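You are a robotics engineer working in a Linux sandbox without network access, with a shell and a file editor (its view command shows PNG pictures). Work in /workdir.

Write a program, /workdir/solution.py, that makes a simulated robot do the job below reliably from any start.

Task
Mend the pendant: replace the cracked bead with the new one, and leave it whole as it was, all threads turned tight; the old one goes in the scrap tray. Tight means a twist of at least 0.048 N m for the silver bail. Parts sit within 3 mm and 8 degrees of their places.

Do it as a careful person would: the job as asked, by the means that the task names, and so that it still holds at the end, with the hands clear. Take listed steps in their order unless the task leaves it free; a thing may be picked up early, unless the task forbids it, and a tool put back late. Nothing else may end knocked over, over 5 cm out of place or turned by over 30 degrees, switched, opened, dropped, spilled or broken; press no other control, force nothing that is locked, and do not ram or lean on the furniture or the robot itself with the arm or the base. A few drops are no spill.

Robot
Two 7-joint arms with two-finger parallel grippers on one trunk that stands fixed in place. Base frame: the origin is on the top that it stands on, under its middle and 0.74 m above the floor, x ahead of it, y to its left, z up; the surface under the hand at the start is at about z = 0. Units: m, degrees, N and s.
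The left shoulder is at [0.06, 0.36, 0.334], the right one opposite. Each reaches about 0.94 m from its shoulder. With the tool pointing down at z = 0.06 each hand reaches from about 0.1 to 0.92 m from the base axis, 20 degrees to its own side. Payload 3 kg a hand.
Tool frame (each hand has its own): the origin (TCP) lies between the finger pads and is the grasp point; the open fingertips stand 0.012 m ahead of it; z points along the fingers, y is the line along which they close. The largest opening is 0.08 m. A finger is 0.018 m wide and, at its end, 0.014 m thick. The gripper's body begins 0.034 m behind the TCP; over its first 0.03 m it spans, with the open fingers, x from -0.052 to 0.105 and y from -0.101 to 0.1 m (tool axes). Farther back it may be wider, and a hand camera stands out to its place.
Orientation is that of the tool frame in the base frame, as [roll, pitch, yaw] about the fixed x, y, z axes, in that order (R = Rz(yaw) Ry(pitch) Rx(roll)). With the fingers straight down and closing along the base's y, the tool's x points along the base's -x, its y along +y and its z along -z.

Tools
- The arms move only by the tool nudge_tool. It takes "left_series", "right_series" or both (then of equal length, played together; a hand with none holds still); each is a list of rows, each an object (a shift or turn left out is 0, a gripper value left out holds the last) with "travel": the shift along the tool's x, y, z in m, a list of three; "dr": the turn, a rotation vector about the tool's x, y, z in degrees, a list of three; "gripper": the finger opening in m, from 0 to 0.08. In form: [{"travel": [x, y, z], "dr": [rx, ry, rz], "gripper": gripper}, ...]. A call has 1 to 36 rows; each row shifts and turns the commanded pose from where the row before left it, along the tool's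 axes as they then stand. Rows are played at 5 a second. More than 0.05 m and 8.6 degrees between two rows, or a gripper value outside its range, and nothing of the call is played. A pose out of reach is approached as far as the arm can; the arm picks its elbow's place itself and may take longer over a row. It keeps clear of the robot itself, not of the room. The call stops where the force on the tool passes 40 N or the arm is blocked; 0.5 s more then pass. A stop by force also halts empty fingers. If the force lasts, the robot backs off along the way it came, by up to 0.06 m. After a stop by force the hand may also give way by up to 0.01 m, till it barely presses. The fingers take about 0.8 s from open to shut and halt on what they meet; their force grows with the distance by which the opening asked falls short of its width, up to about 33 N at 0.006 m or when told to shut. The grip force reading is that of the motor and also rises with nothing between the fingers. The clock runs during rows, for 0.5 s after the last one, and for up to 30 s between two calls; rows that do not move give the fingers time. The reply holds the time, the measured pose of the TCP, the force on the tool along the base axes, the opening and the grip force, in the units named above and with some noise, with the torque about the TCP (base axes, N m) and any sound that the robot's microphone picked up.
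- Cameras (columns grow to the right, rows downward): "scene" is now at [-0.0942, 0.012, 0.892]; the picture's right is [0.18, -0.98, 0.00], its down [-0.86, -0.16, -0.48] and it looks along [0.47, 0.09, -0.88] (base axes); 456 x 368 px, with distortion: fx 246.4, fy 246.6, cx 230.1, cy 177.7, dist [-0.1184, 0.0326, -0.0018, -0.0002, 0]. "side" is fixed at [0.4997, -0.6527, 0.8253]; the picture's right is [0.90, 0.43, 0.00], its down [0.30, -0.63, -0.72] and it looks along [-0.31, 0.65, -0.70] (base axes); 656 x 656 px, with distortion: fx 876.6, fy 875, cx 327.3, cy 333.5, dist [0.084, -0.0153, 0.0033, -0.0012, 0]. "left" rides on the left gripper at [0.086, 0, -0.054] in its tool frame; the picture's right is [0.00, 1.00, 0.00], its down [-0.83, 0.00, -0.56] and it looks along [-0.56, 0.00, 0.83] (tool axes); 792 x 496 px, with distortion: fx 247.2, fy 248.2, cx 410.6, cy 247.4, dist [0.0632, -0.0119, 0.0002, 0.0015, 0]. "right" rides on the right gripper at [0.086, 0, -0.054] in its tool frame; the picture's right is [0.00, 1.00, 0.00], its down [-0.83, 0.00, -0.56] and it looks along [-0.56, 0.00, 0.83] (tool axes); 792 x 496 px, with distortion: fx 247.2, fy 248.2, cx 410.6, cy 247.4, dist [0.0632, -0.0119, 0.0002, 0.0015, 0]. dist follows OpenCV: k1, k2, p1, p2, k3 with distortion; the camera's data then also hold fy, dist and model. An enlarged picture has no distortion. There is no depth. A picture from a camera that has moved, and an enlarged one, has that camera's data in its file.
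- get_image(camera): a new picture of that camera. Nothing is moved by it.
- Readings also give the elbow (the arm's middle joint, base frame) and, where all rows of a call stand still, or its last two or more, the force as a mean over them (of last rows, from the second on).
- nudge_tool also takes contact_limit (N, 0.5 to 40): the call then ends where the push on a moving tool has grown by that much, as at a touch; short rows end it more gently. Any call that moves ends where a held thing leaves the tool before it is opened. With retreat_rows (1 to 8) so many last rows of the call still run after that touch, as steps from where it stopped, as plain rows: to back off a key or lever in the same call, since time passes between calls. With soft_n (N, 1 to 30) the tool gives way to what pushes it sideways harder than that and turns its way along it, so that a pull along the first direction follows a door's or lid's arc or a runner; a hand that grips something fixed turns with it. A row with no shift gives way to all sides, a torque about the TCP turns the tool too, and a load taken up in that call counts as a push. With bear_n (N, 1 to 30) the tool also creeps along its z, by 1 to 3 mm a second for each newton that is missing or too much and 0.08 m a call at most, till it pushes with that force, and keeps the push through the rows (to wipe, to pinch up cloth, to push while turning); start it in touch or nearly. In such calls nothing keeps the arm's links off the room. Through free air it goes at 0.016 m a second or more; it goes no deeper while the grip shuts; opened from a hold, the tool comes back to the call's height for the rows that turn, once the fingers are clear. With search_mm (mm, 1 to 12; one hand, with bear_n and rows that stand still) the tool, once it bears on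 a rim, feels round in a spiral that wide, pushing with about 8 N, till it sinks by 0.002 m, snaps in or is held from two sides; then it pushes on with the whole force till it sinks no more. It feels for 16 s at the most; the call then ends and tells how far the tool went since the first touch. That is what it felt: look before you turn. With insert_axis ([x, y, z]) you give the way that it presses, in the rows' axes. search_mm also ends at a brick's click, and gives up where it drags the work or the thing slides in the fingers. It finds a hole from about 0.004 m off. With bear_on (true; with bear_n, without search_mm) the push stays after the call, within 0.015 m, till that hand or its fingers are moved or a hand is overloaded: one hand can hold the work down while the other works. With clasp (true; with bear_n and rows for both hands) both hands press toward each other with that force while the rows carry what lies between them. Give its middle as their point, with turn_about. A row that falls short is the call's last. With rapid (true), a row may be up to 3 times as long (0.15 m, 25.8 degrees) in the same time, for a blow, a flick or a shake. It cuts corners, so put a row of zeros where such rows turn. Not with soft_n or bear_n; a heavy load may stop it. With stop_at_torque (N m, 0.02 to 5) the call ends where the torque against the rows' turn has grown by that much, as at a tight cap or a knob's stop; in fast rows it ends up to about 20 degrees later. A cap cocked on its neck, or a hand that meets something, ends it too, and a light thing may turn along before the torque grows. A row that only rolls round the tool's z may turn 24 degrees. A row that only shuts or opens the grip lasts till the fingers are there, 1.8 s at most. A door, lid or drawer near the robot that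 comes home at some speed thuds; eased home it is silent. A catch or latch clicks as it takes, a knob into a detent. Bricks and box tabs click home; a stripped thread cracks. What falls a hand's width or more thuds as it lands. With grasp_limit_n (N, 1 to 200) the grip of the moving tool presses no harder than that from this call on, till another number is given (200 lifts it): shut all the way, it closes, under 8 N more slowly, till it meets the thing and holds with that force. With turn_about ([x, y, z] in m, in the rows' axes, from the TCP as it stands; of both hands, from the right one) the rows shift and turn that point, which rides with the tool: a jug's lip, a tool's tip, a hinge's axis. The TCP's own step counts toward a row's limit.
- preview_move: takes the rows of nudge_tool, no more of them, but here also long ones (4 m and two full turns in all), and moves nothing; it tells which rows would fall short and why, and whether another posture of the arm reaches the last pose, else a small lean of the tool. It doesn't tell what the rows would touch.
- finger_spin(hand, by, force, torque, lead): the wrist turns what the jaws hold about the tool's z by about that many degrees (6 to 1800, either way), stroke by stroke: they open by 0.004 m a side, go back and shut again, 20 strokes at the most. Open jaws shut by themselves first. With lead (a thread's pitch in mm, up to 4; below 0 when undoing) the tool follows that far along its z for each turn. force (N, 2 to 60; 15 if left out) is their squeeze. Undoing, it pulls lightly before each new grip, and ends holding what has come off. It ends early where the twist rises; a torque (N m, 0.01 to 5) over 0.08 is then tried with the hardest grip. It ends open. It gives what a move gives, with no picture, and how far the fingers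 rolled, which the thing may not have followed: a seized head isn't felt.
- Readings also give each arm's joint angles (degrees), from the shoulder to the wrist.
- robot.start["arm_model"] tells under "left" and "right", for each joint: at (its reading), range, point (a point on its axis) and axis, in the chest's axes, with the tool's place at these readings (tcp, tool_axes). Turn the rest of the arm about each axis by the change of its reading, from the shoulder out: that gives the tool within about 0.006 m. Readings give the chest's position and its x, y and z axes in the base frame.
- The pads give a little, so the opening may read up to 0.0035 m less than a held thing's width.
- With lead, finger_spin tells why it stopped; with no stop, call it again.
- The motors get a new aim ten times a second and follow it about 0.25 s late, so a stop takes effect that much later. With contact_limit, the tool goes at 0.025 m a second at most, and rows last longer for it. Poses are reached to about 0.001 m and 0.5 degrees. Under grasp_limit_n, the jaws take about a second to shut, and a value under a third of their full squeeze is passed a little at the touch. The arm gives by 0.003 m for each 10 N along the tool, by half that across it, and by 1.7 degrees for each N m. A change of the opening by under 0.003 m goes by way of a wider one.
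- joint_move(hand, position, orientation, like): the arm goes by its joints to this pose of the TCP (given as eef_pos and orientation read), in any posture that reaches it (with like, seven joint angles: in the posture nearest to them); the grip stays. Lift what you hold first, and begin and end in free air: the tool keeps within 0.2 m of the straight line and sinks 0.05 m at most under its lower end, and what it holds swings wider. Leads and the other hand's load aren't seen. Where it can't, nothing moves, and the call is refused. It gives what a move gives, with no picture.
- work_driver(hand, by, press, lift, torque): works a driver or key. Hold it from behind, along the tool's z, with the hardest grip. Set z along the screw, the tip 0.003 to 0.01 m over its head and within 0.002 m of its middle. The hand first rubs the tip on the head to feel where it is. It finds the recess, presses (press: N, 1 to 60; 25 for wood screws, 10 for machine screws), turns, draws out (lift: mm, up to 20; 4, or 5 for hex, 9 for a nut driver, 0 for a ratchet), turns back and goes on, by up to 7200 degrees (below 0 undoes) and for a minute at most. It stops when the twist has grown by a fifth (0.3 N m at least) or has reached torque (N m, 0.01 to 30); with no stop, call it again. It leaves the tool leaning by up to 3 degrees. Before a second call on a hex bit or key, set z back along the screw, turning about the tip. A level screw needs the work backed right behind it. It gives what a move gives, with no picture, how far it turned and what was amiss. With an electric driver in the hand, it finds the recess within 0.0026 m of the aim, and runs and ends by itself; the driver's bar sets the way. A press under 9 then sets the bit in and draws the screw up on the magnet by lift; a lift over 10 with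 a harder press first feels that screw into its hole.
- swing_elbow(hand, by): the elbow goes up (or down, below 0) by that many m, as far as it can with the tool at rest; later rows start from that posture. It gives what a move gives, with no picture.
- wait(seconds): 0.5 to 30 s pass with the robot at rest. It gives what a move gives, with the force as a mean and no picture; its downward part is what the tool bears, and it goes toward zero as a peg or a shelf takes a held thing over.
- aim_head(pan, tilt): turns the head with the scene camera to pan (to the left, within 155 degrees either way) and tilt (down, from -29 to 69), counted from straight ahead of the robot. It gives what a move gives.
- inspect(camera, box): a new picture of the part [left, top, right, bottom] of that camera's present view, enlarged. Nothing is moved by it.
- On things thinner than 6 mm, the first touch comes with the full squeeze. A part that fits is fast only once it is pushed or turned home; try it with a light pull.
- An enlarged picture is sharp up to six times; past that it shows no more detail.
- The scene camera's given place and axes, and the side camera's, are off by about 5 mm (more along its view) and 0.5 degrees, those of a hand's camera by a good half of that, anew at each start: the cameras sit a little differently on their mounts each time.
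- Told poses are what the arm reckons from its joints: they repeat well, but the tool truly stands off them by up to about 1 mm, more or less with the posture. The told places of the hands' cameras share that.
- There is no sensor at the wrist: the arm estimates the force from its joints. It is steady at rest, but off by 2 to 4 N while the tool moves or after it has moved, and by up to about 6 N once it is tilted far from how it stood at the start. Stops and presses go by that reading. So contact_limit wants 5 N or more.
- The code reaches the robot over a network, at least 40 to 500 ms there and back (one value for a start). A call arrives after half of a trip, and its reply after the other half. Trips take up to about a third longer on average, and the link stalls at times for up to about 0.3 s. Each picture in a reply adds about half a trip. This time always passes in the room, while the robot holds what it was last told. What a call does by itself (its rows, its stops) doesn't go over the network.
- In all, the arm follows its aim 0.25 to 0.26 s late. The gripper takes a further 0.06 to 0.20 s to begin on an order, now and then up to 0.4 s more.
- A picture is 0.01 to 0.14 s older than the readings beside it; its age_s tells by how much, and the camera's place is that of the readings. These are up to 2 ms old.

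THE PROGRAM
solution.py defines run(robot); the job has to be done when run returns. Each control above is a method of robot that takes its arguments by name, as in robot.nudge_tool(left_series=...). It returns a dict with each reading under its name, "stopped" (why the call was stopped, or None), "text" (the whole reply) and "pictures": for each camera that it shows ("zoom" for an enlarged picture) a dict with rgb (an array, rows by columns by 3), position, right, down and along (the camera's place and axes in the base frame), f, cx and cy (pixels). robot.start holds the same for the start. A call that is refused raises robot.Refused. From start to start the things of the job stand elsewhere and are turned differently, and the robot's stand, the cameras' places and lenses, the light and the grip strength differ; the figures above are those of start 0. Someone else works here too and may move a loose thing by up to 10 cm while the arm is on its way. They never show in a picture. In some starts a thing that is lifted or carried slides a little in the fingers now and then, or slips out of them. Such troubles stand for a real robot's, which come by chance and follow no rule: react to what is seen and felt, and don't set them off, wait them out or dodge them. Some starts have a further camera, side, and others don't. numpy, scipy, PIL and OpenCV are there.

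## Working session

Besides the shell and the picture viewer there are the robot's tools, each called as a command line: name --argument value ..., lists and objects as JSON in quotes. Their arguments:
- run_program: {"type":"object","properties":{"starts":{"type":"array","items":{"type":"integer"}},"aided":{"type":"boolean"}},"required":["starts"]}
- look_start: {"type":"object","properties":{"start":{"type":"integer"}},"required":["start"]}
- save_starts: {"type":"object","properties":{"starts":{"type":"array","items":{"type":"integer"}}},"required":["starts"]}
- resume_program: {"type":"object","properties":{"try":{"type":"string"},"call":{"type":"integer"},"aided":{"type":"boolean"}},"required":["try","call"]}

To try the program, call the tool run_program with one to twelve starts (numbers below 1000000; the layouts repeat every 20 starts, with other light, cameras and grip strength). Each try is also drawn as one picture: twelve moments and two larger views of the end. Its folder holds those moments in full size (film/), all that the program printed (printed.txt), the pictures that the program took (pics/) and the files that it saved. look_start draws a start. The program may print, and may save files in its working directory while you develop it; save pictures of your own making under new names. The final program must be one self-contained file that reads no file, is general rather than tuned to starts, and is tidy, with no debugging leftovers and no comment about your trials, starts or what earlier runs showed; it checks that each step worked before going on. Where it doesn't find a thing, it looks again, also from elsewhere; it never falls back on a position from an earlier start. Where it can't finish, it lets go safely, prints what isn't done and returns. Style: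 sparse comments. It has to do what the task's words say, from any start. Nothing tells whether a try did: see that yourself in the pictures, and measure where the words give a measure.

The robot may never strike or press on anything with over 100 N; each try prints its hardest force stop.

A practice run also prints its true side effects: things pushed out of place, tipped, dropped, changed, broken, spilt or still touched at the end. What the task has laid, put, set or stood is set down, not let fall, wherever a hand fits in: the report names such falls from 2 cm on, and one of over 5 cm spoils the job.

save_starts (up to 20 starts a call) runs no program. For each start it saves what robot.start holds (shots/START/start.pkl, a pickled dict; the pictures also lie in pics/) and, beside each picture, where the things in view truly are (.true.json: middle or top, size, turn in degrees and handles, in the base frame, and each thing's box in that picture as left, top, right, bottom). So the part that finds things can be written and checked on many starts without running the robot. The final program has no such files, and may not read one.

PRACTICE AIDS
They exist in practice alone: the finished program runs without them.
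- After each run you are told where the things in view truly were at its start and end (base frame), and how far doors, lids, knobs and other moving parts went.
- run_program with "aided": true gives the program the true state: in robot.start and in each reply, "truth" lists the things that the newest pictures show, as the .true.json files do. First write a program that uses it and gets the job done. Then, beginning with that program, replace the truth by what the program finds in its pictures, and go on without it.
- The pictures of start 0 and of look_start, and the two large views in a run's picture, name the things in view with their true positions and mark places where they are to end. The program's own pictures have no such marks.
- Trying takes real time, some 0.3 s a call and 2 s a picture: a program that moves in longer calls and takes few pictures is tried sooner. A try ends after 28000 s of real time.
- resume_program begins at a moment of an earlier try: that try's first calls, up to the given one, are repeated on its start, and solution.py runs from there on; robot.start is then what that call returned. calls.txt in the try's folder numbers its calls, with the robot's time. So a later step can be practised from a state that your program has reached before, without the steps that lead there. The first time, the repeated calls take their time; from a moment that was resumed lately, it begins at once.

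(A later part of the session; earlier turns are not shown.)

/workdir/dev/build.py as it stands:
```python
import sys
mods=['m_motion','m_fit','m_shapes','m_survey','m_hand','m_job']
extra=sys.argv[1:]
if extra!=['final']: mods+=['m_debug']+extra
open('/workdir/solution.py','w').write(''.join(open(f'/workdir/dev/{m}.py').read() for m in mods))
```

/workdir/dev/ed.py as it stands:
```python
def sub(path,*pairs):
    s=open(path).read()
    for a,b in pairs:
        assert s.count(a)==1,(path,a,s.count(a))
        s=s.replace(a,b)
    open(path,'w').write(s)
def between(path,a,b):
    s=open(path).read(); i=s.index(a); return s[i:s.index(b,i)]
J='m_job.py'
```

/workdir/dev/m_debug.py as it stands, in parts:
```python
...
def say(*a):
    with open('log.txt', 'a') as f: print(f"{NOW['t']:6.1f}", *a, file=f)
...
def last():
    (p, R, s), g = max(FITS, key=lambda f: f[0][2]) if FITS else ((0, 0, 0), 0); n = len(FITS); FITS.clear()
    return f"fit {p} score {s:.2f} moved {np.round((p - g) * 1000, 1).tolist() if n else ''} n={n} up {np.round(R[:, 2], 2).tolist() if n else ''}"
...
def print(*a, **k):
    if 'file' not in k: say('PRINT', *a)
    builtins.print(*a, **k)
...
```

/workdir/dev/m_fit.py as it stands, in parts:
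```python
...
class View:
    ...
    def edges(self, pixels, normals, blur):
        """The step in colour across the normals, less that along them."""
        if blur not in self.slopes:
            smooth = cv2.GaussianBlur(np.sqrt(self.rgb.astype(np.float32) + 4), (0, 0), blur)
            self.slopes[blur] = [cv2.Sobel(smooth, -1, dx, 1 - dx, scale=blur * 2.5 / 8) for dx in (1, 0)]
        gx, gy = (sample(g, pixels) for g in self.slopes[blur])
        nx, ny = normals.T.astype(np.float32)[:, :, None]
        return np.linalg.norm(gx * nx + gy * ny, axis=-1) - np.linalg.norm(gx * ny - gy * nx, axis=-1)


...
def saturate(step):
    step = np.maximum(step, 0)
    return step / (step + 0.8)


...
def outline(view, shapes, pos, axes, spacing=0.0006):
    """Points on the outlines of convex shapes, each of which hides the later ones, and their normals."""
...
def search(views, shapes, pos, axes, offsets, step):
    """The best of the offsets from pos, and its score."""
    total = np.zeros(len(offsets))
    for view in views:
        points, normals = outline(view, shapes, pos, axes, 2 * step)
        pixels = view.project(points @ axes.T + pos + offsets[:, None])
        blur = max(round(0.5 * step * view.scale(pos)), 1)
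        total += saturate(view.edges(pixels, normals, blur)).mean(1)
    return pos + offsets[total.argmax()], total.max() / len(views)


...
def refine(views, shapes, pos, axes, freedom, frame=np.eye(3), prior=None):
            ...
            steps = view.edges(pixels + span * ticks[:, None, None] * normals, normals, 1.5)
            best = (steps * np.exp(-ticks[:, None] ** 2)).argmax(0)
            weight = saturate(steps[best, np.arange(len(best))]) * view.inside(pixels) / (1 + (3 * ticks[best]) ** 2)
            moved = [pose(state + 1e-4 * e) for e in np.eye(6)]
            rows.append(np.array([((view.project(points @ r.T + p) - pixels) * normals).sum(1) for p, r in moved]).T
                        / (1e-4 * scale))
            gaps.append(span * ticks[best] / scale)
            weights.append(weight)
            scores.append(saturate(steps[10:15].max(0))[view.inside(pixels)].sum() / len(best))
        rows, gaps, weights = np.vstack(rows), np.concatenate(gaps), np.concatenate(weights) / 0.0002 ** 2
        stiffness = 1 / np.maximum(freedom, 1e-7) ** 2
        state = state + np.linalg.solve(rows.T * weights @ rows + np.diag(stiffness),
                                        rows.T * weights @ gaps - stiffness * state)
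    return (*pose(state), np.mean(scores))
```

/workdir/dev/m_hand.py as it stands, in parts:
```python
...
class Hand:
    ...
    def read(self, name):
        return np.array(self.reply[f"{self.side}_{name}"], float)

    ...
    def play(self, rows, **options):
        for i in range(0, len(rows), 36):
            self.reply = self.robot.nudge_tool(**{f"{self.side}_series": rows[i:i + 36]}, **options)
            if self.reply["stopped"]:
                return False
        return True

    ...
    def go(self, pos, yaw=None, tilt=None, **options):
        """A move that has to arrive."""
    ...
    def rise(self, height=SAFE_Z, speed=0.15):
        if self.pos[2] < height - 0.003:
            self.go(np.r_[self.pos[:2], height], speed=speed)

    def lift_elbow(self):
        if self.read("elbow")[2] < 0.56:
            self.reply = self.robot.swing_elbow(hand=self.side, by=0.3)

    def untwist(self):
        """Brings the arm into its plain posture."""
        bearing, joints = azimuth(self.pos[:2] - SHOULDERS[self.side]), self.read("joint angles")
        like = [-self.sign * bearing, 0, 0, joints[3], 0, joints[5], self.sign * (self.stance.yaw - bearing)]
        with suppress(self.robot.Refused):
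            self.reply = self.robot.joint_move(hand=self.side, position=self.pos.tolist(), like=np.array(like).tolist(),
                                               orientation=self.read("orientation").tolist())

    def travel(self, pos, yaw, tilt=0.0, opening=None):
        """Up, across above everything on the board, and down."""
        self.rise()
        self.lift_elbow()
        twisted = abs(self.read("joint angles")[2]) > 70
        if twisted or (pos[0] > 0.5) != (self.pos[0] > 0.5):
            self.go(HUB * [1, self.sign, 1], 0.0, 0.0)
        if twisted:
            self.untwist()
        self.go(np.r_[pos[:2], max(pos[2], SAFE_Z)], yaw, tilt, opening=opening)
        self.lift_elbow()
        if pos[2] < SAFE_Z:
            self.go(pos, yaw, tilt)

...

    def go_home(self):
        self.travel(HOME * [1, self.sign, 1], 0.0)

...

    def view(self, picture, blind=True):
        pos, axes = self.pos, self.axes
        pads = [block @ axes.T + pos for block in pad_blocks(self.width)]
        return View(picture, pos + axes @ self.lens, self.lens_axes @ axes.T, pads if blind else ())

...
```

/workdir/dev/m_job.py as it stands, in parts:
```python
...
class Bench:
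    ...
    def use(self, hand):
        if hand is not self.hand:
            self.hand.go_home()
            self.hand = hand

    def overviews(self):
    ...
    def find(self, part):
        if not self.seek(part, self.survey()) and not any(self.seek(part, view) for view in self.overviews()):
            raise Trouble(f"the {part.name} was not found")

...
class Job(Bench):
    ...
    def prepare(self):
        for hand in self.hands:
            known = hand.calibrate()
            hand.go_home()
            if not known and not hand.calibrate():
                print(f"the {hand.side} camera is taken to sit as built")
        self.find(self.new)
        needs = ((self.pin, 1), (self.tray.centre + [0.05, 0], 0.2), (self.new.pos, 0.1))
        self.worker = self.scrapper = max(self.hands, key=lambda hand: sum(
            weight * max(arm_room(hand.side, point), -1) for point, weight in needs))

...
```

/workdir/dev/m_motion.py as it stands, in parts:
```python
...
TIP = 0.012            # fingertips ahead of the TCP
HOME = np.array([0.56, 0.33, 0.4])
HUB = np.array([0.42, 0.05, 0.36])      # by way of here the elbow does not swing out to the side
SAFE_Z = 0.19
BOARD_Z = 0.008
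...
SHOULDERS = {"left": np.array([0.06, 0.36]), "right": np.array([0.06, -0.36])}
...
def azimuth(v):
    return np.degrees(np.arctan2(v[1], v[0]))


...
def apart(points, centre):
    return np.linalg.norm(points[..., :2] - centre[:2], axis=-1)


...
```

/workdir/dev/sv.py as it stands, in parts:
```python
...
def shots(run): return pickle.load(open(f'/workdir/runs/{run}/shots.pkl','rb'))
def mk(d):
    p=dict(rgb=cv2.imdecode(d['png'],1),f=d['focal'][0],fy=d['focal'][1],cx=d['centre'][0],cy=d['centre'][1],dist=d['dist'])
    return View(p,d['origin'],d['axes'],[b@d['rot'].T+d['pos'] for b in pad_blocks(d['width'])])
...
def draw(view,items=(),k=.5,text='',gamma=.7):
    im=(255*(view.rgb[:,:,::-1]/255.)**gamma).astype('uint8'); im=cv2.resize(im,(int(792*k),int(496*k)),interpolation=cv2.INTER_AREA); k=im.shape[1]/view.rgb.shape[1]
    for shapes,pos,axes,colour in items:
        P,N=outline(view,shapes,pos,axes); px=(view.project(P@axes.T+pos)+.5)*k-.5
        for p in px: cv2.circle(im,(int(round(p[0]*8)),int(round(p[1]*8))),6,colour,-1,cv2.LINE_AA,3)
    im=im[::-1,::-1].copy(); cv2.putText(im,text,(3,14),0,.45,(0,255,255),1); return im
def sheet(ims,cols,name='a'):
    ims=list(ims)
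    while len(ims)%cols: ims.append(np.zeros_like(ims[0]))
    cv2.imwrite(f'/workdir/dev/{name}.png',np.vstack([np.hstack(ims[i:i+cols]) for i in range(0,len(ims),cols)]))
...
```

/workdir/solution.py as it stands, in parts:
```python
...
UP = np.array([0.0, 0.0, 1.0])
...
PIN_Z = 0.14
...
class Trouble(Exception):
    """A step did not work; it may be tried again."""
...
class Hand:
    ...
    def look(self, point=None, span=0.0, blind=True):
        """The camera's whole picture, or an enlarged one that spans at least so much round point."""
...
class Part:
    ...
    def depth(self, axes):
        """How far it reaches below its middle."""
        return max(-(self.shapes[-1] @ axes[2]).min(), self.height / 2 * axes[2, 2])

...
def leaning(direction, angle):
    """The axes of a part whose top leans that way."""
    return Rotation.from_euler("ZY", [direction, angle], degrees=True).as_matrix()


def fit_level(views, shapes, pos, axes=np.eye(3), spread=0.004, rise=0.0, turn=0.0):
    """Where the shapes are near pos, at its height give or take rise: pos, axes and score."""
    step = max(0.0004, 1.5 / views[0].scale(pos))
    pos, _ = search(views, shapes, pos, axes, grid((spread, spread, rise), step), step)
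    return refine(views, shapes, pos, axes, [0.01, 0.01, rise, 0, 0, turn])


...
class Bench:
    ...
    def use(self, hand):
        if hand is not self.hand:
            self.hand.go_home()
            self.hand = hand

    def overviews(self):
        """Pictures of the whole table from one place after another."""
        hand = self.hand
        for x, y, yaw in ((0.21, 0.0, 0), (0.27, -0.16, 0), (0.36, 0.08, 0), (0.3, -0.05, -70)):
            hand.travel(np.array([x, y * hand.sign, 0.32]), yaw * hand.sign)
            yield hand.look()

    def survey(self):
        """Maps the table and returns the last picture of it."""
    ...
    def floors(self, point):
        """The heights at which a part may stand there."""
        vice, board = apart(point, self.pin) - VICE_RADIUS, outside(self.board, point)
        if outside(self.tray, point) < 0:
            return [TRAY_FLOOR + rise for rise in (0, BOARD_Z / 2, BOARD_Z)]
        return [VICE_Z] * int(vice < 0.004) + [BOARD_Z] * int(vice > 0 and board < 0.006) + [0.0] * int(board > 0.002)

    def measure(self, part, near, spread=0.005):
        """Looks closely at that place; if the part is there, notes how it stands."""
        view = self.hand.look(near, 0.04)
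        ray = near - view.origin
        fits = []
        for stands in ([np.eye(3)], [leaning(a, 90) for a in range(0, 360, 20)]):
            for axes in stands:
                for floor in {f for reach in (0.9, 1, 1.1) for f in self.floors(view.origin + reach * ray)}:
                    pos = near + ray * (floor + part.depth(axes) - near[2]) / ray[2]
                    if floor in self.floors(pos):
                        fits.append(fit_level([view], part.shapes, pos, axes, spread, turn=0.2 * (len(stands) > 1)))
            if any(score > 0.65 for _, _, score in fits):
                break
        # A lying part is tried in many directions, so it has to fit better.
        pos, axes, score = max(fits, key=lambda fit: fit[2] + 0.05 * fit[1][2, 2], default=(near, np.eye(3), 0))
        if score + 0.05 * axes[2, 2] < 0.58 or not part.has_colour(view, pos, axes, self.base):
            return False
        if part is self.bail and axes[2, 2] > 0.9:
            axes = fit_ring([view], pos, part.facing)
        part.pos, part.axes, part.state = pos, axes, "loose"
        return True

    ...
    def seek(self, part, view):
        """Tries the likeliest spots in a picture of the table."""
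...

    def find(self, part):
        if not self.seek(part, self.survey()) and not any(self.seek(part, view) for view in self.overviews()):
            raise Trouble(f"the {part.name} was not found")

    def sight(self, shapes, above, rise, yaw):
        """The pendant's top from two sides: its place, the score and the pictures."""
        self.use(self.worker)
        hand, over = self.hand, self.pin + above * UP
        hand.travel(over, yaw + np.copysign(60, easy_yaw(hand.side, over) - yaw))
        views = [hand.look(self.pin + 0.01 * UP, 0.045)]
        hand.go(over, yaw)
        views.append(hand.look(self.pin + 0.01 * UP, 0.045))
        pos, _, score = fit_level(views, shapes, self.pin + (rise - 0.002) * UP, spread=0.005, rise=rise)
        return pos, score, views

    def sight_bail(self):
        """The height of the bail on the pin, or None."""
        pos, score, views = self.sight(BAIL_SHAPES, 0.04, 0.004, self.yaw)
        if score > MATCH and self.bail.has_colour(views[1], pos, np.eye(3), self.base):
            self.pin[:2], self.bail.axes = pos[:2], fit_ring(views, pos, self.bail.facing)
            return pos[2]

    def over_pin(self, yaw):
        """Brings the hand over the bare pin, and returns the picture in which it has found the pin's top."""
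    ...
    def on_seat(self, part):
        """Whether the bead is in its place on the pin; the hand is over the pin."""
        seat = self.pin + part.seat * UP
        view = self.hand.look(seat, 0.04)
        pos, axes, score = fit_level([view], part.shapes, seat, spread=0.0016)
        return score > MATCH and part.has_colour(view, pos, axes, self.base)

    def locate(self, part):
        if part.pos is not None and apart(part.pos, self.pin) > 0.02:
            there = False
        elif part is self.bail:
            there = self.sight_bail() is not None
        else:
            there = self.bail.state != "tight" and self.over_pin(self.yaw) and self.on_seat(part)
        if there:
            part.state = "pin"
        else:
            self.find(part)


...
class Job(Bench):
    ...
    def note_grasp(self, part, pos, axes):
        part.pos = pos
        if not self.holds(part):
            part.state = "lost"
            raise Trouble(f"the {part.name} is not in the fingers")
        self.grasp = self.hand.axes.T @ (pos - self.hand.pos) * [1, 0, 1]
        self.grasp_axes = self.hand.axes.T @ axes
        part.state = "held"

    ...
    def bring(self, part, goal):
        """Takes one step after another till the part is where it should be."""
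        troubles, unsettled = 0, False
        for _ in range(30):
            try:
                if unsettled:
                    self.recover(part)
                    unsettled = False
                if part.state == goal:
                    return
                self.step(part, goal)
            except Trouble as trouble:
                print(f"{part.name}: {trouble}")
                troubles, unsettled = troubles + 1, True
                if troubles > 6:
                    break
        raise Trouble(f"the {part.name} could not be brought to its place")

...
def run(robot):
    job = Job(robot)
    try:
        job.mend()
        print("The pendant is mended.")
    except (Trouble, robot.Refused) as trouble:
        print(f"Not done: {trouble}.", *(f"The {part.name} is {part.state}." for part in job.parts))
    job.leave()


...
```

```bash
cd /workdir; python - <<'E'
import pickle,glob,numpy as np,re
np.set_printoptions(precision=3,suppress=True,linewidth=200)
for f in sorted(glob.glob('shots/*/start.pkl'),key=lambda f:int(f.split('/')[1])):
    d=pickle.load(open(f,'rb'))
    print(f.split('/')[1],np.array(d['left_eef_pos']),np.array(d['right_eef_pos']),np.array(d['left_elbow']),np.array(d['right_elbow']), d['left_orientation'])
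E
```

```text
0 [0.595 0.246 0.357] [ 0.601 -0.274  0.404] [0.134 0.344 0.652] [ 0.128 -0.348  0.653] [-180.0, 0.0, 180.0]
1 [0.463 0.487 0.307] [ 0.557 -0.059  0.328] [0.031 0.351 0.659] [ 0.159 -0.303  0.64 ] [-180.0, 0.0, -180.0]
2 [0.558 0.043 0.305] [ 0.552 -0.427  0.351] [0.17  0.293 0.634] [ 0.088 -0.364  0.659] [-180.0, 0.0, 179.9]
3 [0.635 0.275 0.337] [ 0.546 -0.28   0.343] [0.172 0.345 0.641] [ 0.087 -0.352  0.659] [180.0, 0.0, -180.0]
4 [0.549 0.138 0.373] [ 0.493 -0.323  0.361] [0.117 0.332 0.654] [ 0.023 -0.354  0.658] [-180.0, 0.0, -179.9]
5 [0.623 0.122 0.308] [ 0.598 -0.282  0.403] [0.197 0.307 0.626] [ 0.125 -0.35   0.654] [-180.0, 0.0, 180.0]
6 [0.535 0.406 0.333] [ 0.534 -0.01   0.344] [0.075 0.361 0.66 ] [ 0.157 -0.292  0.638] [180.0, 0.0, -180.0]
7 [0.638 0.117 0.351] [ 0.433 -0.355  0.328] [0.203 0.308 0.623] [-0.032 -0.36   0.647] [180.0, 0.0, -179.9]
8 [0.475 0.42  0.399] [0.554 0.014 0.394] [0.002 0.356 0.655] [ 0.173 -0.279  0.629] [-180.0, 0.1, -179.9]
9 [0.678 0.154 0.343] [ 0.564 -0.29   0.315] [0.228 0.309 0.61 ] [ 0.111 -0.351  0.656] [-180.0, 0.0, 180.0]
10 [0.486 0.37  0.408] [ 0.591 -0.086  0.325] [0.007 0.362 0.656] [ 0.177 -0.304  0.634] [180.0, 0.0, -180.0]
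11 [0.546 0.141 0.331] [ 0.531 -0.302  0.342] [0.123 0.33  0.653] [ 0.07  -0.353  0.66 ] [180.0, 0.0, 180.0]
12 [0.59  0.197 0.384] [ 0.493 -0.194  0.343] [0.134 0.337 0.651] [ 0.055 -0.35   0.66 ] [-180.0, 0.0, -179.9]
13 [ 0.619 -0.013  0.314] [ 0.43  -0.461  0.345] [0.229 0.257 0.594] [-0.022 -0.338  0.649] [180.0, 0.0, -179.9]
14 [0.593 0.204 0.399] [ 0.577 -0.245  0.37 ] [0.134 0.338 0.651] [ 0.115 -0.346  0.656] [-180.0, 0.0, -180.0]
15 [0.432 0.386 0.397] [ 0.584 -0.127  0.349] [-0.046  0.359  0.643] [ 0.154 -0.32   0.644] [179.9, 0.0, -179.9]
16 [0.606 0.22  0.408] [ 0.521 -0.25   0.34 ] [0.142 0.339 0.65 ] [ 0.068 -0.352  0.66 ] [180.0, 0.0, 180.0]
17 [0.511 0.188 0.383] [ 0.546 -0.259  0.305] [0.064 0.348 0.66 ] [ 0.102 -0.348  0.658] [180.0, 0.0, -179.9]
18 [0.564 0.151 0.349] [ 0.521 -0.342  0.365] [0.131 0.33  0.651] [ 0.05 -0.36  0.66] [180.0, 0.0, -179.9]
19 [0.426 0.347 0.357] [ 0.611 -0.028  0.407] [-0.047  0.364  0.643] [ 0.201 -0.28   0.618] [-180.0, 0.0, 180.0]
```

```bash
cd /workdir/dev; python - <<'E'
from ed import *
sub('m_motion.py',("HOME = np.array([0.56, 0.33, 0.4])\nHUB = np.array([0.42, 0.05, 0.36])      # by way of here the elbow does not swing out to the side\n",
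"HOME = np.array([0.45, 0.34, 0.41])     # where the idle hand waits\nHUB = np.array([0.38, 0.05, 0.36])      # free air over the board\n"))
H='m_hand.py'
sub(H,(between(H,"    def untwist(self):","        self.go(np.r_[pos[:2], max(pos[2], SAFE_Z)]"),
'''    def swing(self, place):
        """To a place in free air by the joints, so that the elbow ends up on top and not out to the side."""
        pos, joints = place * [1, self.sign, 1], self.read("joint angles")
        turn = -self.sign * azimuth(pos[:2] - SHOULDERS[self.side])
        like = np.array([turn, 0, 0, joints[3], 0, joints[5], turn])
        with suppress(self.robot.Refused):
            self.reply = self.robot.joint_move(hand=self.side, position=pos.tolist(), orientation=[180, 0, 180],
                                               like=like.tolist())
        if np.linalg.norm(self.pos - pos) > 0.01:
            self.go(pos, 0.0, 0.0)

    def travel(self, pos, yaw, tilt=0.0, opening=None):
        """Up, across above everything on the board, and down."""
        self.rise()
        self.lift_elbow()
        if abs(self.read("joint angles")[2]) > 70:
            self.go(np.r_[self.pos[:2], 0.3], 0.0, 0.0)
            self.swing(HUB)
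'''),
(between(H,"    def go_home(self):","    def view("),
'''    def withdraw(self):
        self.travel(HUB * [1, self.sign, 1], 0.0)

    def grip(self, opening, force=200):
        self.play([{"gripper": min(opening, 0.08)}, {}, {}], grasp_limit_n=force)

'''))
sub(J,("            self.hand.go_home()\n            self.hand = hand\n","            self.hand.withdraw()\n            self.hand.swing(HOME)\n            self.hand = hand\n            hand.swing(HUB)\n"),
("            hand.go_home()\n            if not known","            hand.go(HOME * [1, hand.sign, 1], 0.0, 0.0)\n            if not known"),
("        self.find(self.new)\n","        self.hand.swing(HUB)\n        self.find(self.new)\n"),
("            self.hand.go_home()\n        except","            self.hand.withdraw()\n        except"))
sub('m_fit.py',("        points, normals = outline(view, shapes, pos, axes, 2 * step)\n        pixels","        points, normals = outline(view, shapes, pos, axes, 2 * step)\n        pixels"))
E
grep -l "WIDE" ../runs/030_*/log.txt; for s in 44 47 53; do echo == $s; grep -n -E "DROP|PRINT|STEP bail lost" ../runs/030_start$s/log.txt | cut -c1-150 | head -14; tail -12 ../runs/030_start$s/log.txt | cut -c1-230; done
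```

```text
../runs/030_start40/log.txt
== 44
63: 278.3 PRINT new bead: there is no room to take the new bead
84: 362.6 DROP new bead [ 0.2108 -0.0198  0.1901]
85: 362.6 PRINT new bead: the left hand stopped: the held thing left the tool (INJECTED)
138: 512.4 DROP pink bead [ 0.2054 -0.1351  0.1996]
139: 512.4 PRINT pink bead: the left hand stopped: the held thing left the tool (INJECTED)
160: 565.4 DROP bail [0.2647 0.0910 0.2004]
161: 565.4 PRINT bail: the left hand stopped: the held thing left the tool (INJECTED)
162: 568.8 STEP bail lost -> tight
194: 607.1 PRINT bail: the bail was not found
195: 617.3 STEP bail lost -> tight
227: 655.1 PRINT bail: the bail was not found
228: 665.4 STEP bail lost -> tight
260: 702.9 PRINT bail: the bail was not found
261: 712.5 STEP bail lost -> tight
 838.6   measure bail False fit [0.2825 0.0374 0.0155] score 0.49 moved [-3.5, 4.4, 0.0] n=19 up [1.0, 0.01, 0.0] [] true [0.371, 0.015, 0.006] tilt 114 yaw 9.0 ring -94.3
 838.6   measure bail False fit [0.2894 0.0852 0.0155] score 0.51 moved [3.4, -6.3, 0.0] n=19 up [-1.0, -0.0, -0.0] [] true [0.371, 0.015, 0.006] tilt 114 yaw 9.0 ring -94.3
 838.6   measure bail False fit [0.2893 0.1058 0.0155] score 0.50 moved [3.3, -6.7, 0.0] n=19 up [-1.0, -0.0, -0.0] [] true [0.371, 0.015, 0.006] tilt 114 yaw 9.0 ring -94.3
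 847.7   measure bail False fit [0.2901 0.0661 0.0155] score 0.54 moved [4.1, -2.9, 0.0] n=19 up [-1.0, 0.0, -0.0] [] true [0.371, 0.015, 0.006] tilt 114 yaw 9.0 ring -94.3
 847.7   measure bail False fit [0.2901 0.0620 0.0155] score 0.54 moved [4.1, 5.0, 0.0] n=19 up [-1.0, 0.0, -0.0] [] true [0.371, 0.015, 0.006] tilt 114 yaw 9.0 ring -94.3
 847.7   measure bail False fit [0.2832 0.0398 0.0155] score 0.53 moved [-2.8, 5.3, 0.0] n=19 up [1.0, -0.0, 0.0] [] true [0.371, 0.015, 0.006] tilt 114 yaw 9.0 ring -94.3
 847.7   measure bail False fit [0.3693 0.0210 0.0060] score 0.44 moved [-0.3, 4.7, -0.0] n=19 up [-0.0, -0.0, 1.0] [] true [0.371, 0.015, 0.006] tilt 114 yaw 9.0 ring -94.3
 847.7   measure bail False fit [0.2832 0.0153 0.0155] score 0.53 moved [-2.8, -7.2, 0.0] n=19 up [1.0, 0.0, 0.0] [] true [0.371, 0.015, 0.006] tilt 114 yaw 9.0 ring -94.3
 847.7   measure bail False fit [0.2833 0.0048 0.0155] score 0.53 moved [-2.7, 6.3, 0.0] n=19 up [1.0, 0.01, 0.0] [] true [0.371, 0.015, 0.006] tilt 114 yaw 9.0 ring -94.3
 847.7 PRINT bail: the bail was not found
 847.7 PRINT Not done: the bail could not be brought to its place. The bail is lost. The pink bead is pin. The black bead is pin. The amber bead is pin. The cracked bead is tray. The new bead is pin.
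 861.1 END; cpu 213 wall 1604
== 47
30: 190.6 DROP pink bead [ 0.2057 -0.1201  0.1889]
31: 190.6 PRINT pink bead: the left hand stopped: the held thing left the tool (INJECTED)
68: 307.4 DROP new bead [ 0.1243 -0.0828  0.1994]
69: 307.4 PRINT new bead: the left hand stopped: the held thing left the tool (INJECTED)
110: 420.2 DROP pink bead [ 0.2037 -0.0427  0.1897]
111: 420.2 PRINT pink bead: the left hand stopped: the held thing left the tool (INJECTED)
132: 475.8 DROP bail [0.2651 0.0901 0.2002]
133: 475.8 PRINT bail: the left hand stopped: the held thing left the tool (INJECTED)
134: 479.6 STEP bail lost -> tight
166: 518.9 PRINT bail: the bail was not found
167: 529.6 STEP bail lost -> tight
199: 570.7 PRINT bail: the bail was not found
200: 581.4 STEP bail lost -> tight
232: 621.3 PRINT bail: the bail was not found
 764.8   measure bail False fit [0.2926 0.1116 0.0155] score 0.49 moved [3.6, 3.6, -0.0] n=19 up [-1.0, 0.01, -0.0] [] true [0.355, 0.093, 0.007] tilt 90 yaw -166.0 ring -91.5
 764.8   measure bail False fit [0.2922 0.0634 0.0155] score 0.49 moved [3.2, -1.1, -0.0] n=19 up [-1.0, 0.0, -0.0] [] true [0.355, 0.093, 0.007] tilt 90 yaw -166.0 ring -91.5
 764.8   measure bail False fit [0.2923 0.0831 0.0155] score 0.48 moved [3.3, -6.9, -0.0] n=19 up [-1.0, 0.01, -0.0] [] true [0.355, 0.093, 0.007] tilt 90 yaw -166.0 ring -91.5
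 774.5   measure bail False fit [0.3566 0.0949 0.0075] score 0.42 moved [1.3, 3.6, 0.0] n=19 up [0.19, -0.98, -0.0] [] true [0.355, 0.093, 0.007] tilt 90 yaw -166.0 ring -91.5
 774.5   measure bail False fit [0.2914 0.0682 0.0155] score 0.53 moved [3.9, 6.7, 0.0] n=19 up [-1.0, 0.01, -0.0] [] true [0.355, 0.093, 0.007] tilt 90 yaw -166.0 ring -91.5
 774.5   measure bail False fit [0.2915 0.0789 0.0155] score 0.54 moved [4.0, 3.9, -0.0] n=19 up [-1.0, 0.01, -0.0] [] true [0.355, 0.093, 0.007] tilt 90 yaw -166.0 ring -91.5
 774.5   measure bail False fit [0.2840 0.0347 0.0155] score 0.53 moved [-3.5, -7.3, -0.0] n=19 up [1.0, -0.01, 0.0] [] true [0.355, 0.093, 0.007] tilt 90 yaw -166.0 ring -91.5
 774.5   measure bail False fit [0.2840 0.0227 0.0155] score 0.53 moved [-3.5, -7.3, 0.0] n=19 up [1.0, -0.0, 0.0] [] true [0.355, 0.093, 0.007] tilt 90 yaw -166.0 ring -91.5
 774.5   measure bail False fit [0.2839 0.0236 0.0155] score 0.53 moved [-3.6, 5.6, 0.0] n=19 up [1.0, -0.0, 0.0] [] true [0.355, 0.093, 0.007] tilt 90 yaw -166.0 ring -91.5
 774.5 PRINT bail: the bail was not found
 774.5 PRINT Not done: the bail could not be brought to its place. The bail is lost. The pink bead is pin. The black bead is pin. The amber bead is pin. The cracked bead is tray. The new bead is pin.
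 788.9 END; cpu 197 wall 1469
== 53
46: 261.5 DROP amber bead [ 0.2340 -0.0035  0.1893]
47: 261.5 PRINT amber bead: the left hand stopped: the held thing left the tool (INJECTED)
77: 359.9 DROP amber bead [0.3175 0.0703 0.2007]
78: 359.9 PRINT amber bead: the left hand stopped: the held thing left the tool (INJECTED)
99: 419.1 DROP black bead [ 0.2107 -0.0693  0.1896]
100: 419.1 PRINT black bead: the left hand stopped: the held thing left the tool (INJECTED)
137: 519.2 DROP bail [0.1910 0.0450 0.2010]
138: 519.2 PRINT bail: the left hand stopped: the held thing left the tool (INJECTED)
139: 523.2 STEP bail lost -> tight
171: 569.9 PRINT bail: the bail was not found
172: 582.2 STEP bail lost -> tight
204: 630.2 PRINT bail: the bail was not found
205: 642.4 STEP bail lost -> tight
237: 690.0 PRINT bail: the bail was not found
 858.9   measure bail False fit [0.2914 0.0190 0.0155] score 0.49 moved [3.9, -2.0, -0.0] n=19 up [-1.0, -0.01, -0.0] [] true [0.341, -0.055, 0.006] tilt 112 yaw 22.0 ring -63.7
 858.9   measure bail False fit [ 0.2843 -0.0292  0.0155] score 0.50 moved [-3.2, -6.7, 0.0] n=19 up [1.0, 0.01, 0.0] [] true [0.341, -0.055, 0.006] tilt 112 yaw 22.0 ring -63.7
 858.9   measure bail False fit [0.2914 0.0391 0.0155] score 0.49 moved [3.9, -5.9, 0.0] n=19 up [-1.0, -0.01, -0.0] [] true [0.341, -0.055, 0.006] tilt 112 yaw 22.0 ring -63.7
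 870.4   measure bail False fit [ 0.3430 -0.0491  0.0060] score 0.39 moved [1.1, 7.1, 0.0] n=19 up [0.0, -0.0, 1.0] [] true [0.341, -0.055, 0.006] tilt 112 yaw 22.0 ring -63.7
 870.4   measure bail False fit [0.2923 0.0200 0.0155] score 0.52 moved [3.3, 6.5, -0.0] n=19 up [-1.0, -0.0, -0.0] [] true [0.341, -0.055, 0.006] tilt 112 yaw 22.0 ring -63.7
 870.4   measure bail False fit [ 0.2854 -0.0085  0.0155] score 0.52 moved [-3.6, -5.5, -0.0] n=19 up [1.0, 0.0, 0.0] [] true [0.341, -0.055, 0.006] tilt 112 yaw 22.0 ring -63.7
 870.4   measure bail False fit [0.2923 0.0245 0.0155] score 0.52 moved [3.3, -7.0, -0.0] n=19 up [-1.0, 0.0, -0.0] [] true [0.341, -0.055, 0.006] tilt 112 yaw 22.0 ring -63.7
 870.4   measure bail False fit [0.0982 0.0104 0.0155] score 0.20 moved [1.2, -1.6, 0.0] n=19 up [1.0, 0.01, -0.0] [] true [0.341, -0.055, 0.006] tilt 112 yaw 22.0 ring -63.7
 870.4   measure bail False fit [0.2925 0.0498 0.0155] score 0.50 moved [3.5, -7.2, -0.0] n=19 up [-1.0, 0.0, -0.0] [] true [0.341, -0.055, 0.006] tilt 112 yaw 22.0 ring -63.7
 870.4 PRINT bail: the bail was not found
 870.4 PRINT Not done: the bail could not be brought to its place. The bail is lost. The pink bead is pin. The black bead is pin. The amber bead is pin. The cracked bead is tray. The new bead is pin.
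 886.8 END; cpu 203 wall 1582
```

```bash
cd /workdir/dev; cat > t21.py <<'E'
from sv import *
ims=[]
for r,t in (('030_start44',847.7),('030_start47',774.5),('030_start53',870.4)):
    S=shots(r); tr=S[-1]['truth']['silver bail']; c=np.array(tr['centre'])
    print(r,{k:v for k,v in tr.items()})
    Z=[d for d in S if d['point'] is not None and apart(np.array(d['point']),c)<.012 and d['t']>t-60]
    print([(d['t'],d['pos'].round(2).tolist()) for d in Z])
    W=[d for d in S if d['point'] is None and d['t']>t-45][:2]
    for d in W[:1]: ims.append(draw(mk(d),k=.7,text=r))
    for d in (Z+Z)[:2]: ims.append(draw(mk(d),k=.7,text=str(d['t'])))
sheet(ims,3)
E
python t21.py
```

```text
030_start44 {'name': 'silver bail', 'centre': [0.371, 0.015, 0.006], 'size': [0.015, 0.014, 0.023], 'yaw': 9.0, 'tilt': 114, 'foot_top_z': [-0.007, 0.018], 'at': None}
[(802.0, [0.3, -0.05, 0.32]), (814.5, [0.21, 0.0, 0.32]), (821.4, [0.21, -0.0, 0.32]), (829.4, [0.27, -0.16, 0.32]), (847.7, [0.3, -0.05, 0.32])]
030_start47 {'name': 'silver bail', 'centre': [0.355, 0.093, 0.007], 'size': [0.015, 0.014, 0.023], 'yaw': -166.0, 'tilt': 90, 'foot_top_z': [-0.003, 0.017], 'at': None}
[(720.5, [0.3, -0.05, 0.32]), (734.3, [0.21, 0.0, 0.32]), (742.2, [0.21, 0.0, 0.32]), (751.2, [0.27, -0.16, 0.32]), (764.8, [0.36, 0.08, 0.32]), (774.5, [0.3, -0.05, 0.32])]
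030_start53 {'name': 'silver bail', 'centre': [0.341, -0.055, 0.006], 'size': [0.015, 0.014, 0.023], 'yaw': 22.0, 'tilt': 112, 'foot_top_z': [-0.008, 0.019], 'at': None}
[(812.5, [0.3, -0.05, 0.32]), (827.4, [0.21, 0.0, 0.32]), (837.0, [0.21, -0.0, 0.32]), (847.7, [0.27, -0.16, 0.32]), (870.4, [0.3, -0.05, 0.32])]
```

View /workdir/dev/a.png

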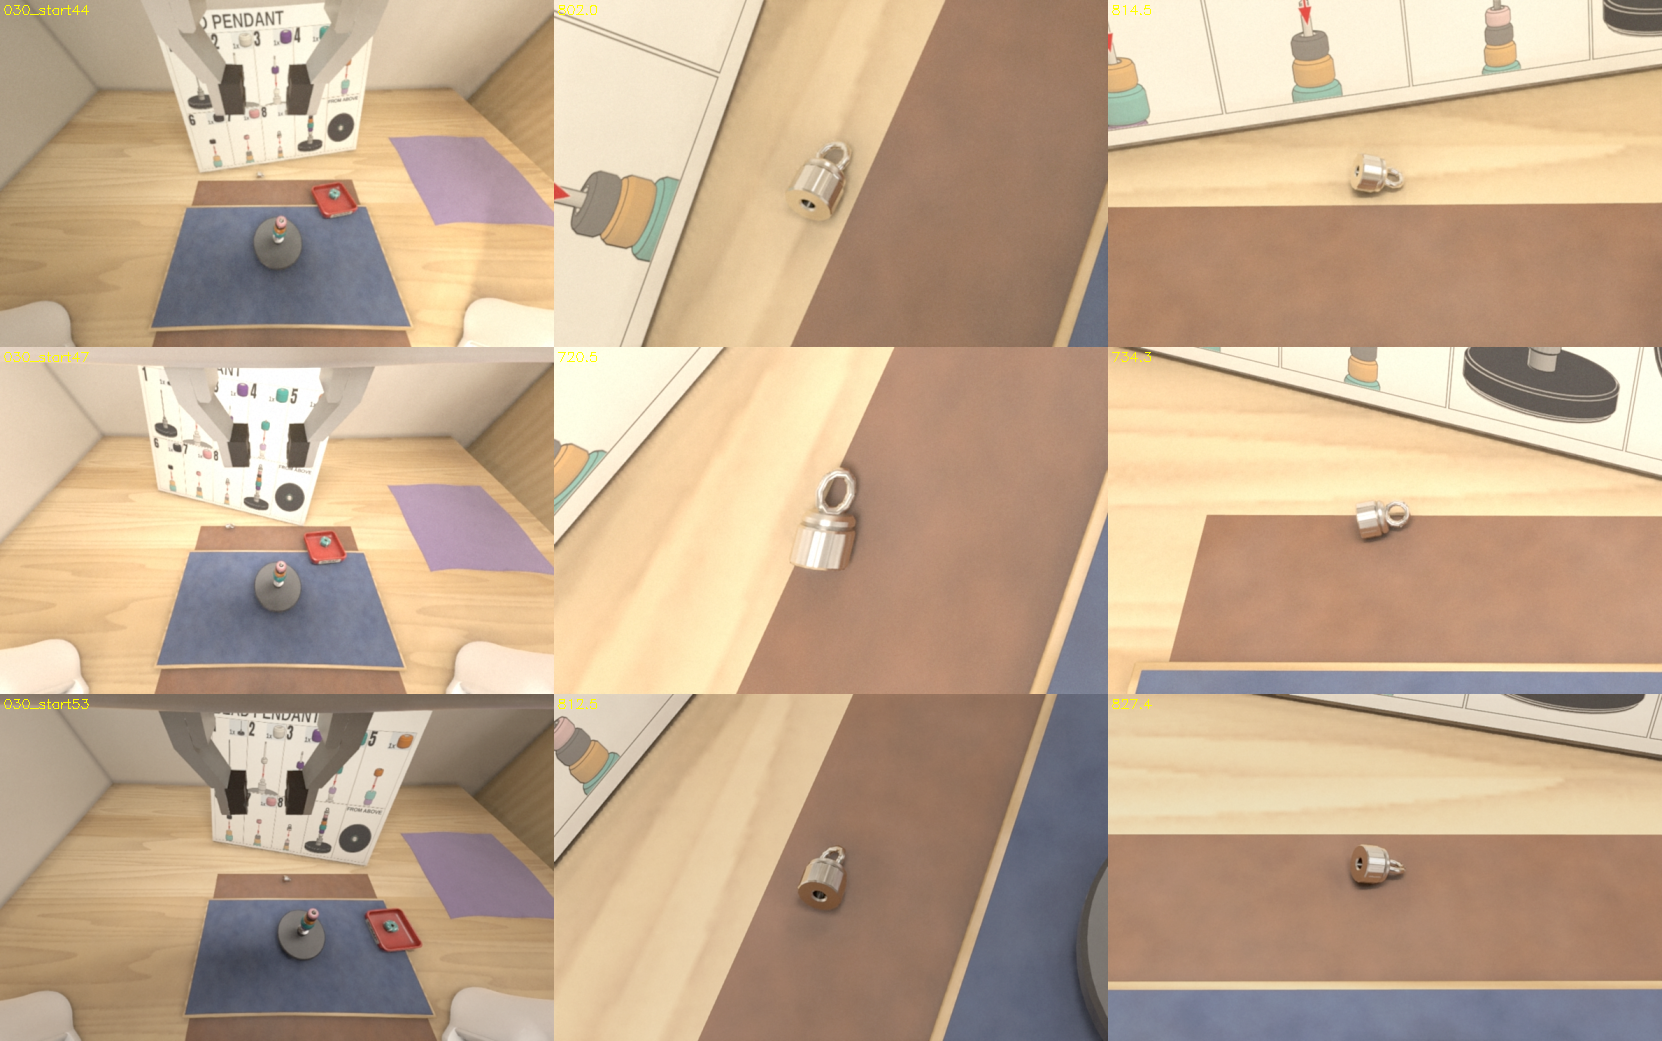

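```bash
cd /workdir; grep -n -B4 -A3 -E "left the tool|left the fingers|not in the fingers" runs/0{19,20,21,22,30}_*/log.txt | grep -v -E "survey|pin -?[0-9]" | awk '/^--/{if(b!~/INJECTED/)print b; b=""; next}{b=b"\n"substr($0,6,230)}END{if(b!~/INJECTED/)print b}' | head -70; echo; grep -c "sits_well False" runs/0{19,20,21,22,30}_*/log.txt | grep -v ":0"; grep -l "left the tool" runs/*/calls.txt runs/*/printed.txt 2>/dev/null | head -30
```

```text
020_start11/log.txt-47- 254.7   lower short 0.1 [ 0.2124 -0.0195  0.0973] [0.4, -0.7, 1.5]
020_start11/log.txt-48- 256.5   grasp cracked bead w 0.0208 [-0.0024 -0.0000  0.0069]
020_start11/log.txt-49- 259.6 STEP cracked bead held -> tray
020_start11/log.txt:50: 259.6 PRINT cracked bead: the cracked bead has left the fingers
020_start11/log.txt-51- 264.4 STEP cracked bead lost -> tray
020_start11/log.txt-53- 267.6   on_seat True fit [ 0.2102 -0.0205  0.0906] score 0.58 moved [-0.3, -0.4, 0.0] n=1 up [0.0, 0.0, 1.0] [[-0.4, -0.31, 0.16], 0.7] true [0.21, -0.02, 0.091] tilt 0 yaw -90.0

020_start3/log.txt-46- 247.6 STEP cracked bead pin -> tray
020_start3/log.txt-48- 261.1   lower short 0.8 [ 0.2128 -0.0208  0.0986] [-0.4, -0.7, -1.2]
020_start3/log.txt-49- 263.3   grasp cracked bead w 0.0207 [-0.0024  0.0000  0.0076]
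020_start3/log.txt:50: 265.9 nudge_tool {} [0.2132, -0.0209, 0.1682] [-0.4, -0.8, -0.1] w 0.0 rolled None | stopped in row 9 (left hand): the held thing left the tool; the commanded pose is now the 
020_start3/log.txt:51: 265.9 PRINT cracked bead: the left hand stopped in row 9 (left hand): the held thing left the tool; the commanded pose is now the measured one
020_start3/log.txt-52- 270.9 STEP cracked bead lost -> tray
020_start3/log.txt-54- 274.1   on_seat True fit [ 0.2100 -0.0196  0.0912] score 0.58 moved [-0.0, 0.1, 0.0] n=1 up [0.0, 0.0, 1.0] [[-0.29, -0.34, -0.32], 2.2] true [0.21, -0.02, 0.091] tilt 0 yaw -88.0

021_start38/log.txt-38- 216.5 STEP amber bead pin -> loose
021_start38/log.txt-40- 226.9   lower short 0.3 [ 0.2108 -0.0194  0.1137] [-0.1, -0.6, 2.3]
021_start38/log.txt-41- 229.2   grasp amber bead w 0.0167 [ 0.0009 -0.0000  0.0077]
021_start38/log.txt:42: 231.4 nudge_tool {} [0.2103, -0.0191, 0.168] [0.1, -1.5, 0.7] w 0.0 rolled None | stopped in row 8 (left hand): the held thing left the tool; the commanded pose is now the 
021_start38/log.txt:43: 231.4 PRINT amber bead: the left hand stopped in row 8 (left hand): the held thing left the tool; the commanded pose is now the measured one
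021_start38/log.txt-44- 236.1 STEP amber bead lost -> loose
021_start38/log.txt-46- 238.2   on_seat True fit [ 0.2104 -0.0195  0.1059] score 0.62 moved [0.5, -0.3, -0.0] n=1 up [-0.0, -0.0, 1.0] [[0.68, -0.94, -0.19], 0.6] true [0.21, -0.02, 0.105] tilt 0 yaw -88.0

022_start51/log.txt-52- 271.9 STEP amber bead pin -> loose
022_start51/log.txt-54- 282.5   lower short 0.4 [ 0.2084 -0.0200  0.1134] [1.0, -1.2, -0.4]
022_start51/log.txt-55- 284.7   grasp amber bead w 0.0168 [-0.0010 -0.0000  0.0078]
022_start51/log.txt:56: 287.7 nudge_tool {} [0.2084, -0.0191, 0.168] [0.8, 0.9, -3.3] w 0.0 rolled None | stopped in row 8 (right hand): the held thing left the tool; the commanded pose is now the
022_start51/log.txt:57: 287.7 PRINT amber bead: the right hand stopped in row 8 (right hand): the held thing left the tool; the commanded pose is now the measured one
022_start51/log.txt-58- 292.5 STEP amber bead lost -> loose
022_start51/log.txt-60- 294.6   on_seat True fit [ 0.2102 -0.0196  0.1055] score 0.65 moved [0.1, 0.1, 0.0] n=1 up [-0.0, 0.0, 1.0] [[0.72, -1.14, -0.18], 0.8] true [0.21, -0.02, 0.105] tilt 0 yaw -80.0

022_start51/log.txt-91- 393.0   measure amber bead True fit [ 0.2502 -0.0885  0.0145] score 0.81 moved [-0.2, 0.2, 0.0] n=1 up [0.0, -0.0, 1.0] [[0.69, -1.21, 0.11], 1.0] true [0.25, -0.089, 0.015] tilt 0 yaw 19.0 ring 0.0
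022_start51/log.txt-92- 396.5   lower short 0.4 [ 0.2499 -0.0893  0.0224] [-0.8, 0.5, -2.0]
022_start51/log.txt-93- 398.7   grasp amber bead w 0.0174 [-0.0007 -0.0000  0.0078]
022_start51/log.txt-94- 400.0 STEP amber bead held -> pin
022_start51/log.txt:95: 403.1 SOUND ['heard: thud\nstopped in row 7 (right hand): the held thing left the tool']
022_start51/log.txt:96: 403.1 nudge_tool {} [0.2493, -0.0891, 0.19] [0.7, 1.0, -2.1] w 0.0008 rolled None | stopped in row 7 (right hand): the held thing left the tool; the commanded pose is now the
022_start51/log.txt:97: 403.1 PRINT amber bead: the right hand stopped in row 7 (right hand): the held thing left the tool; the commanded pose is now the measured one
022_start51/log.txt-98- 406.7 STEP amber bead lost -> pin
022_start51/log.txt-100- 411.6   on_seat False fit [ 0.2084 -0.0194  0.1055] score 0.10 moved [-1.8, 0.6, -0.0] n=1 up [-0.0, 0.0, 1.0] [] true [0.249, -0.089, 0.015] tilt 0 yaw -4.0

runs/020_start10/log.txt:1
runs/021_start24/log.txt:2
runs/014_start8/printed.txt
runs/020_start3/printed.txt
runs/021_start38/printed.txt
runs/022_start40/printed.txt
runs/022_start41/printed.txt
runs/022_start42/printed.txt
runs/022_start43/printed.txt
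runs/022_start45/printed.txt
runs/022_start46/printed.txt
runs/022_start47/printed.txt
runs/022_start48/printed.txt
runs/022_start49/printed.txt
runs/022_start50/printed.txt
runs/022_start51/printed.txt
runs/022_start53/printed.txt
runs/030_start40/printed.txt
runs/030_start42/printed.txt
runs/030_start43/printed.txt
runs/030_start44/printed.txt
runs/030_start45/printed.txt
runs/030_start47/printed.txt
runs/030_start51/printed.txt
runs/030_start53/printed.txt
```

```bash
cd /workdir/dev; python - <<'E'
from ed import *
sub('m_fit.py',
("        if blur not in self.slopes:\n","        if not pixels.size:\n            return np.zeros(pixels.shape[:-1])\n        if blur not in self.slopes:\n"),
("saturate(view.edges(pixels, normals, blur)).mean(1)","saturate(view.edges(pixels, normals, blur)).sum(1) / max(len(points), 15)"),
(".sum() / len(best))",".sum() / max(len(best), 15))"))
sub(J,(between(J,"    def measure(self","        # A lying part is"),
'''    def fits(self, part, view, near, spread):
        """Fits of the part as it may rest near there: upright, lying, or cocked on the pin's top."""
        if near[2] > PIN_Z - 0.02:
            return [fit_level([view], part.shapes, near, leaning(a, 40), 0.004, 0.002, 0.2) for a in range(0, 360, 30)]
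        fits, ray = [], near - view.origin
        for stands in ([np.eye(3)], [leaning(a, 90) for a in range(0, 360, 20)]):
            for axes in stands:
                for floor in {f for reach in (0.9, 1, 1.1) for f in self.floors(view.origin + reach * ray)}:
                    pos = near + ray * (floor + part.depth(axes) - near[2]) / ray[2]
                    if floor in self.floors(pos):
                        fits.append(fit_level([view], part.shapes, pos, axes, spread, turn=0.2 * (len(stands) > 1)))
            if any(score > 0.65 for _, _, score in fits):
                break
        return fits

    def measure(self, part, near, spread=0.005):
        """Looks closely at that place; if the part is there, notes how it stands."""
        view = self.hand.look(near, 0.04)
        fits = self.fits(part, view, near, spread)
'''),
(between(J,"    def find(self","    def sight(self"),
'''    def on_table(self, part):
        return self.seek(part, self.survey()) or any(self.seek(part, view) for view in self.overviews())

'''),
(between(J,"    def locate(self","\n\n# -----"),
'''    def on_pin(self, part):
        if part is self.bail:
            there = self.sight_bail() is not None
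        elif self.bail.state == "tight":
            return False
        else:
            self.use(self.worker)
            self.hand.travel(self.pin + 0.04 * UP, self.yaw)
            if self.measure(part, self.pin):
                return True
            there = self.over_pin(self.yaw) and self.on_seat(part)
        if there:
            part.state = "pin"
        return there

    def locate(self, part):
        """Searches the pin and the table, first where the part was last."""
        away = part.pos is not None and apart(part.pos, self.pin) > 0.02
        if not any(there(part) for there in ((self.on_table, self.on_pin) if away else (self.on_pin, self.on_table))):
            raise Trouble(f"the {part.name} was not found")
'''),
("            self.find(part)\n        elif np","            part.state = \"lost\"\n        elif np"),
("        self.find(self.new)\n","        self.locate(self.new)\n"),
("            except Trouble as trouble:\n                print(f\"{part.name}","            except (Trouble, self.hand.robot.Refused) as trouble:\n                print(f\"{part.name}"),
("        except Trouble as trouble:\n            print(trouble)","        except (Trouble, self.hand.robot.Refused) as trouble:\n            print(trouble)"),
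("    except (Trouble, robot.Refused) as trouble:\n        print(f\"Not done","    except Exception as trouble:\n        print(f\"Not done"),
)
E
cat >> m_debug.py <<'E'
import traceback
_mend = Job.mend
def mend(self):
    try: _mend(self)
    except Trouble: raise
    except Exception: say('PRINT CRASH', traceback.format_exc()); raise
Job.mend = mend
E
python build.py; python -c "import ast;ast.parse(open('/workdir/solution.py').read())"; grep -n "" ../runs/030_start42/calls.txt | sed -n '1,3p'; grep -E "DROP" ../runs/030_start4[23]/log.txt
```

```text
1:1 0.1 s inspect
2:2 2.1 s nudge_tool
3:3 5.4 s nudge_tool
../runs/030_start42/log.txt: 226.6 DROP black bead [ 0.1273 -0.1008  0.1888]
../runs/030_start43/log.txt: 222.5 DROP black bead [ 0.2428 -0.1131  0.1890]
```

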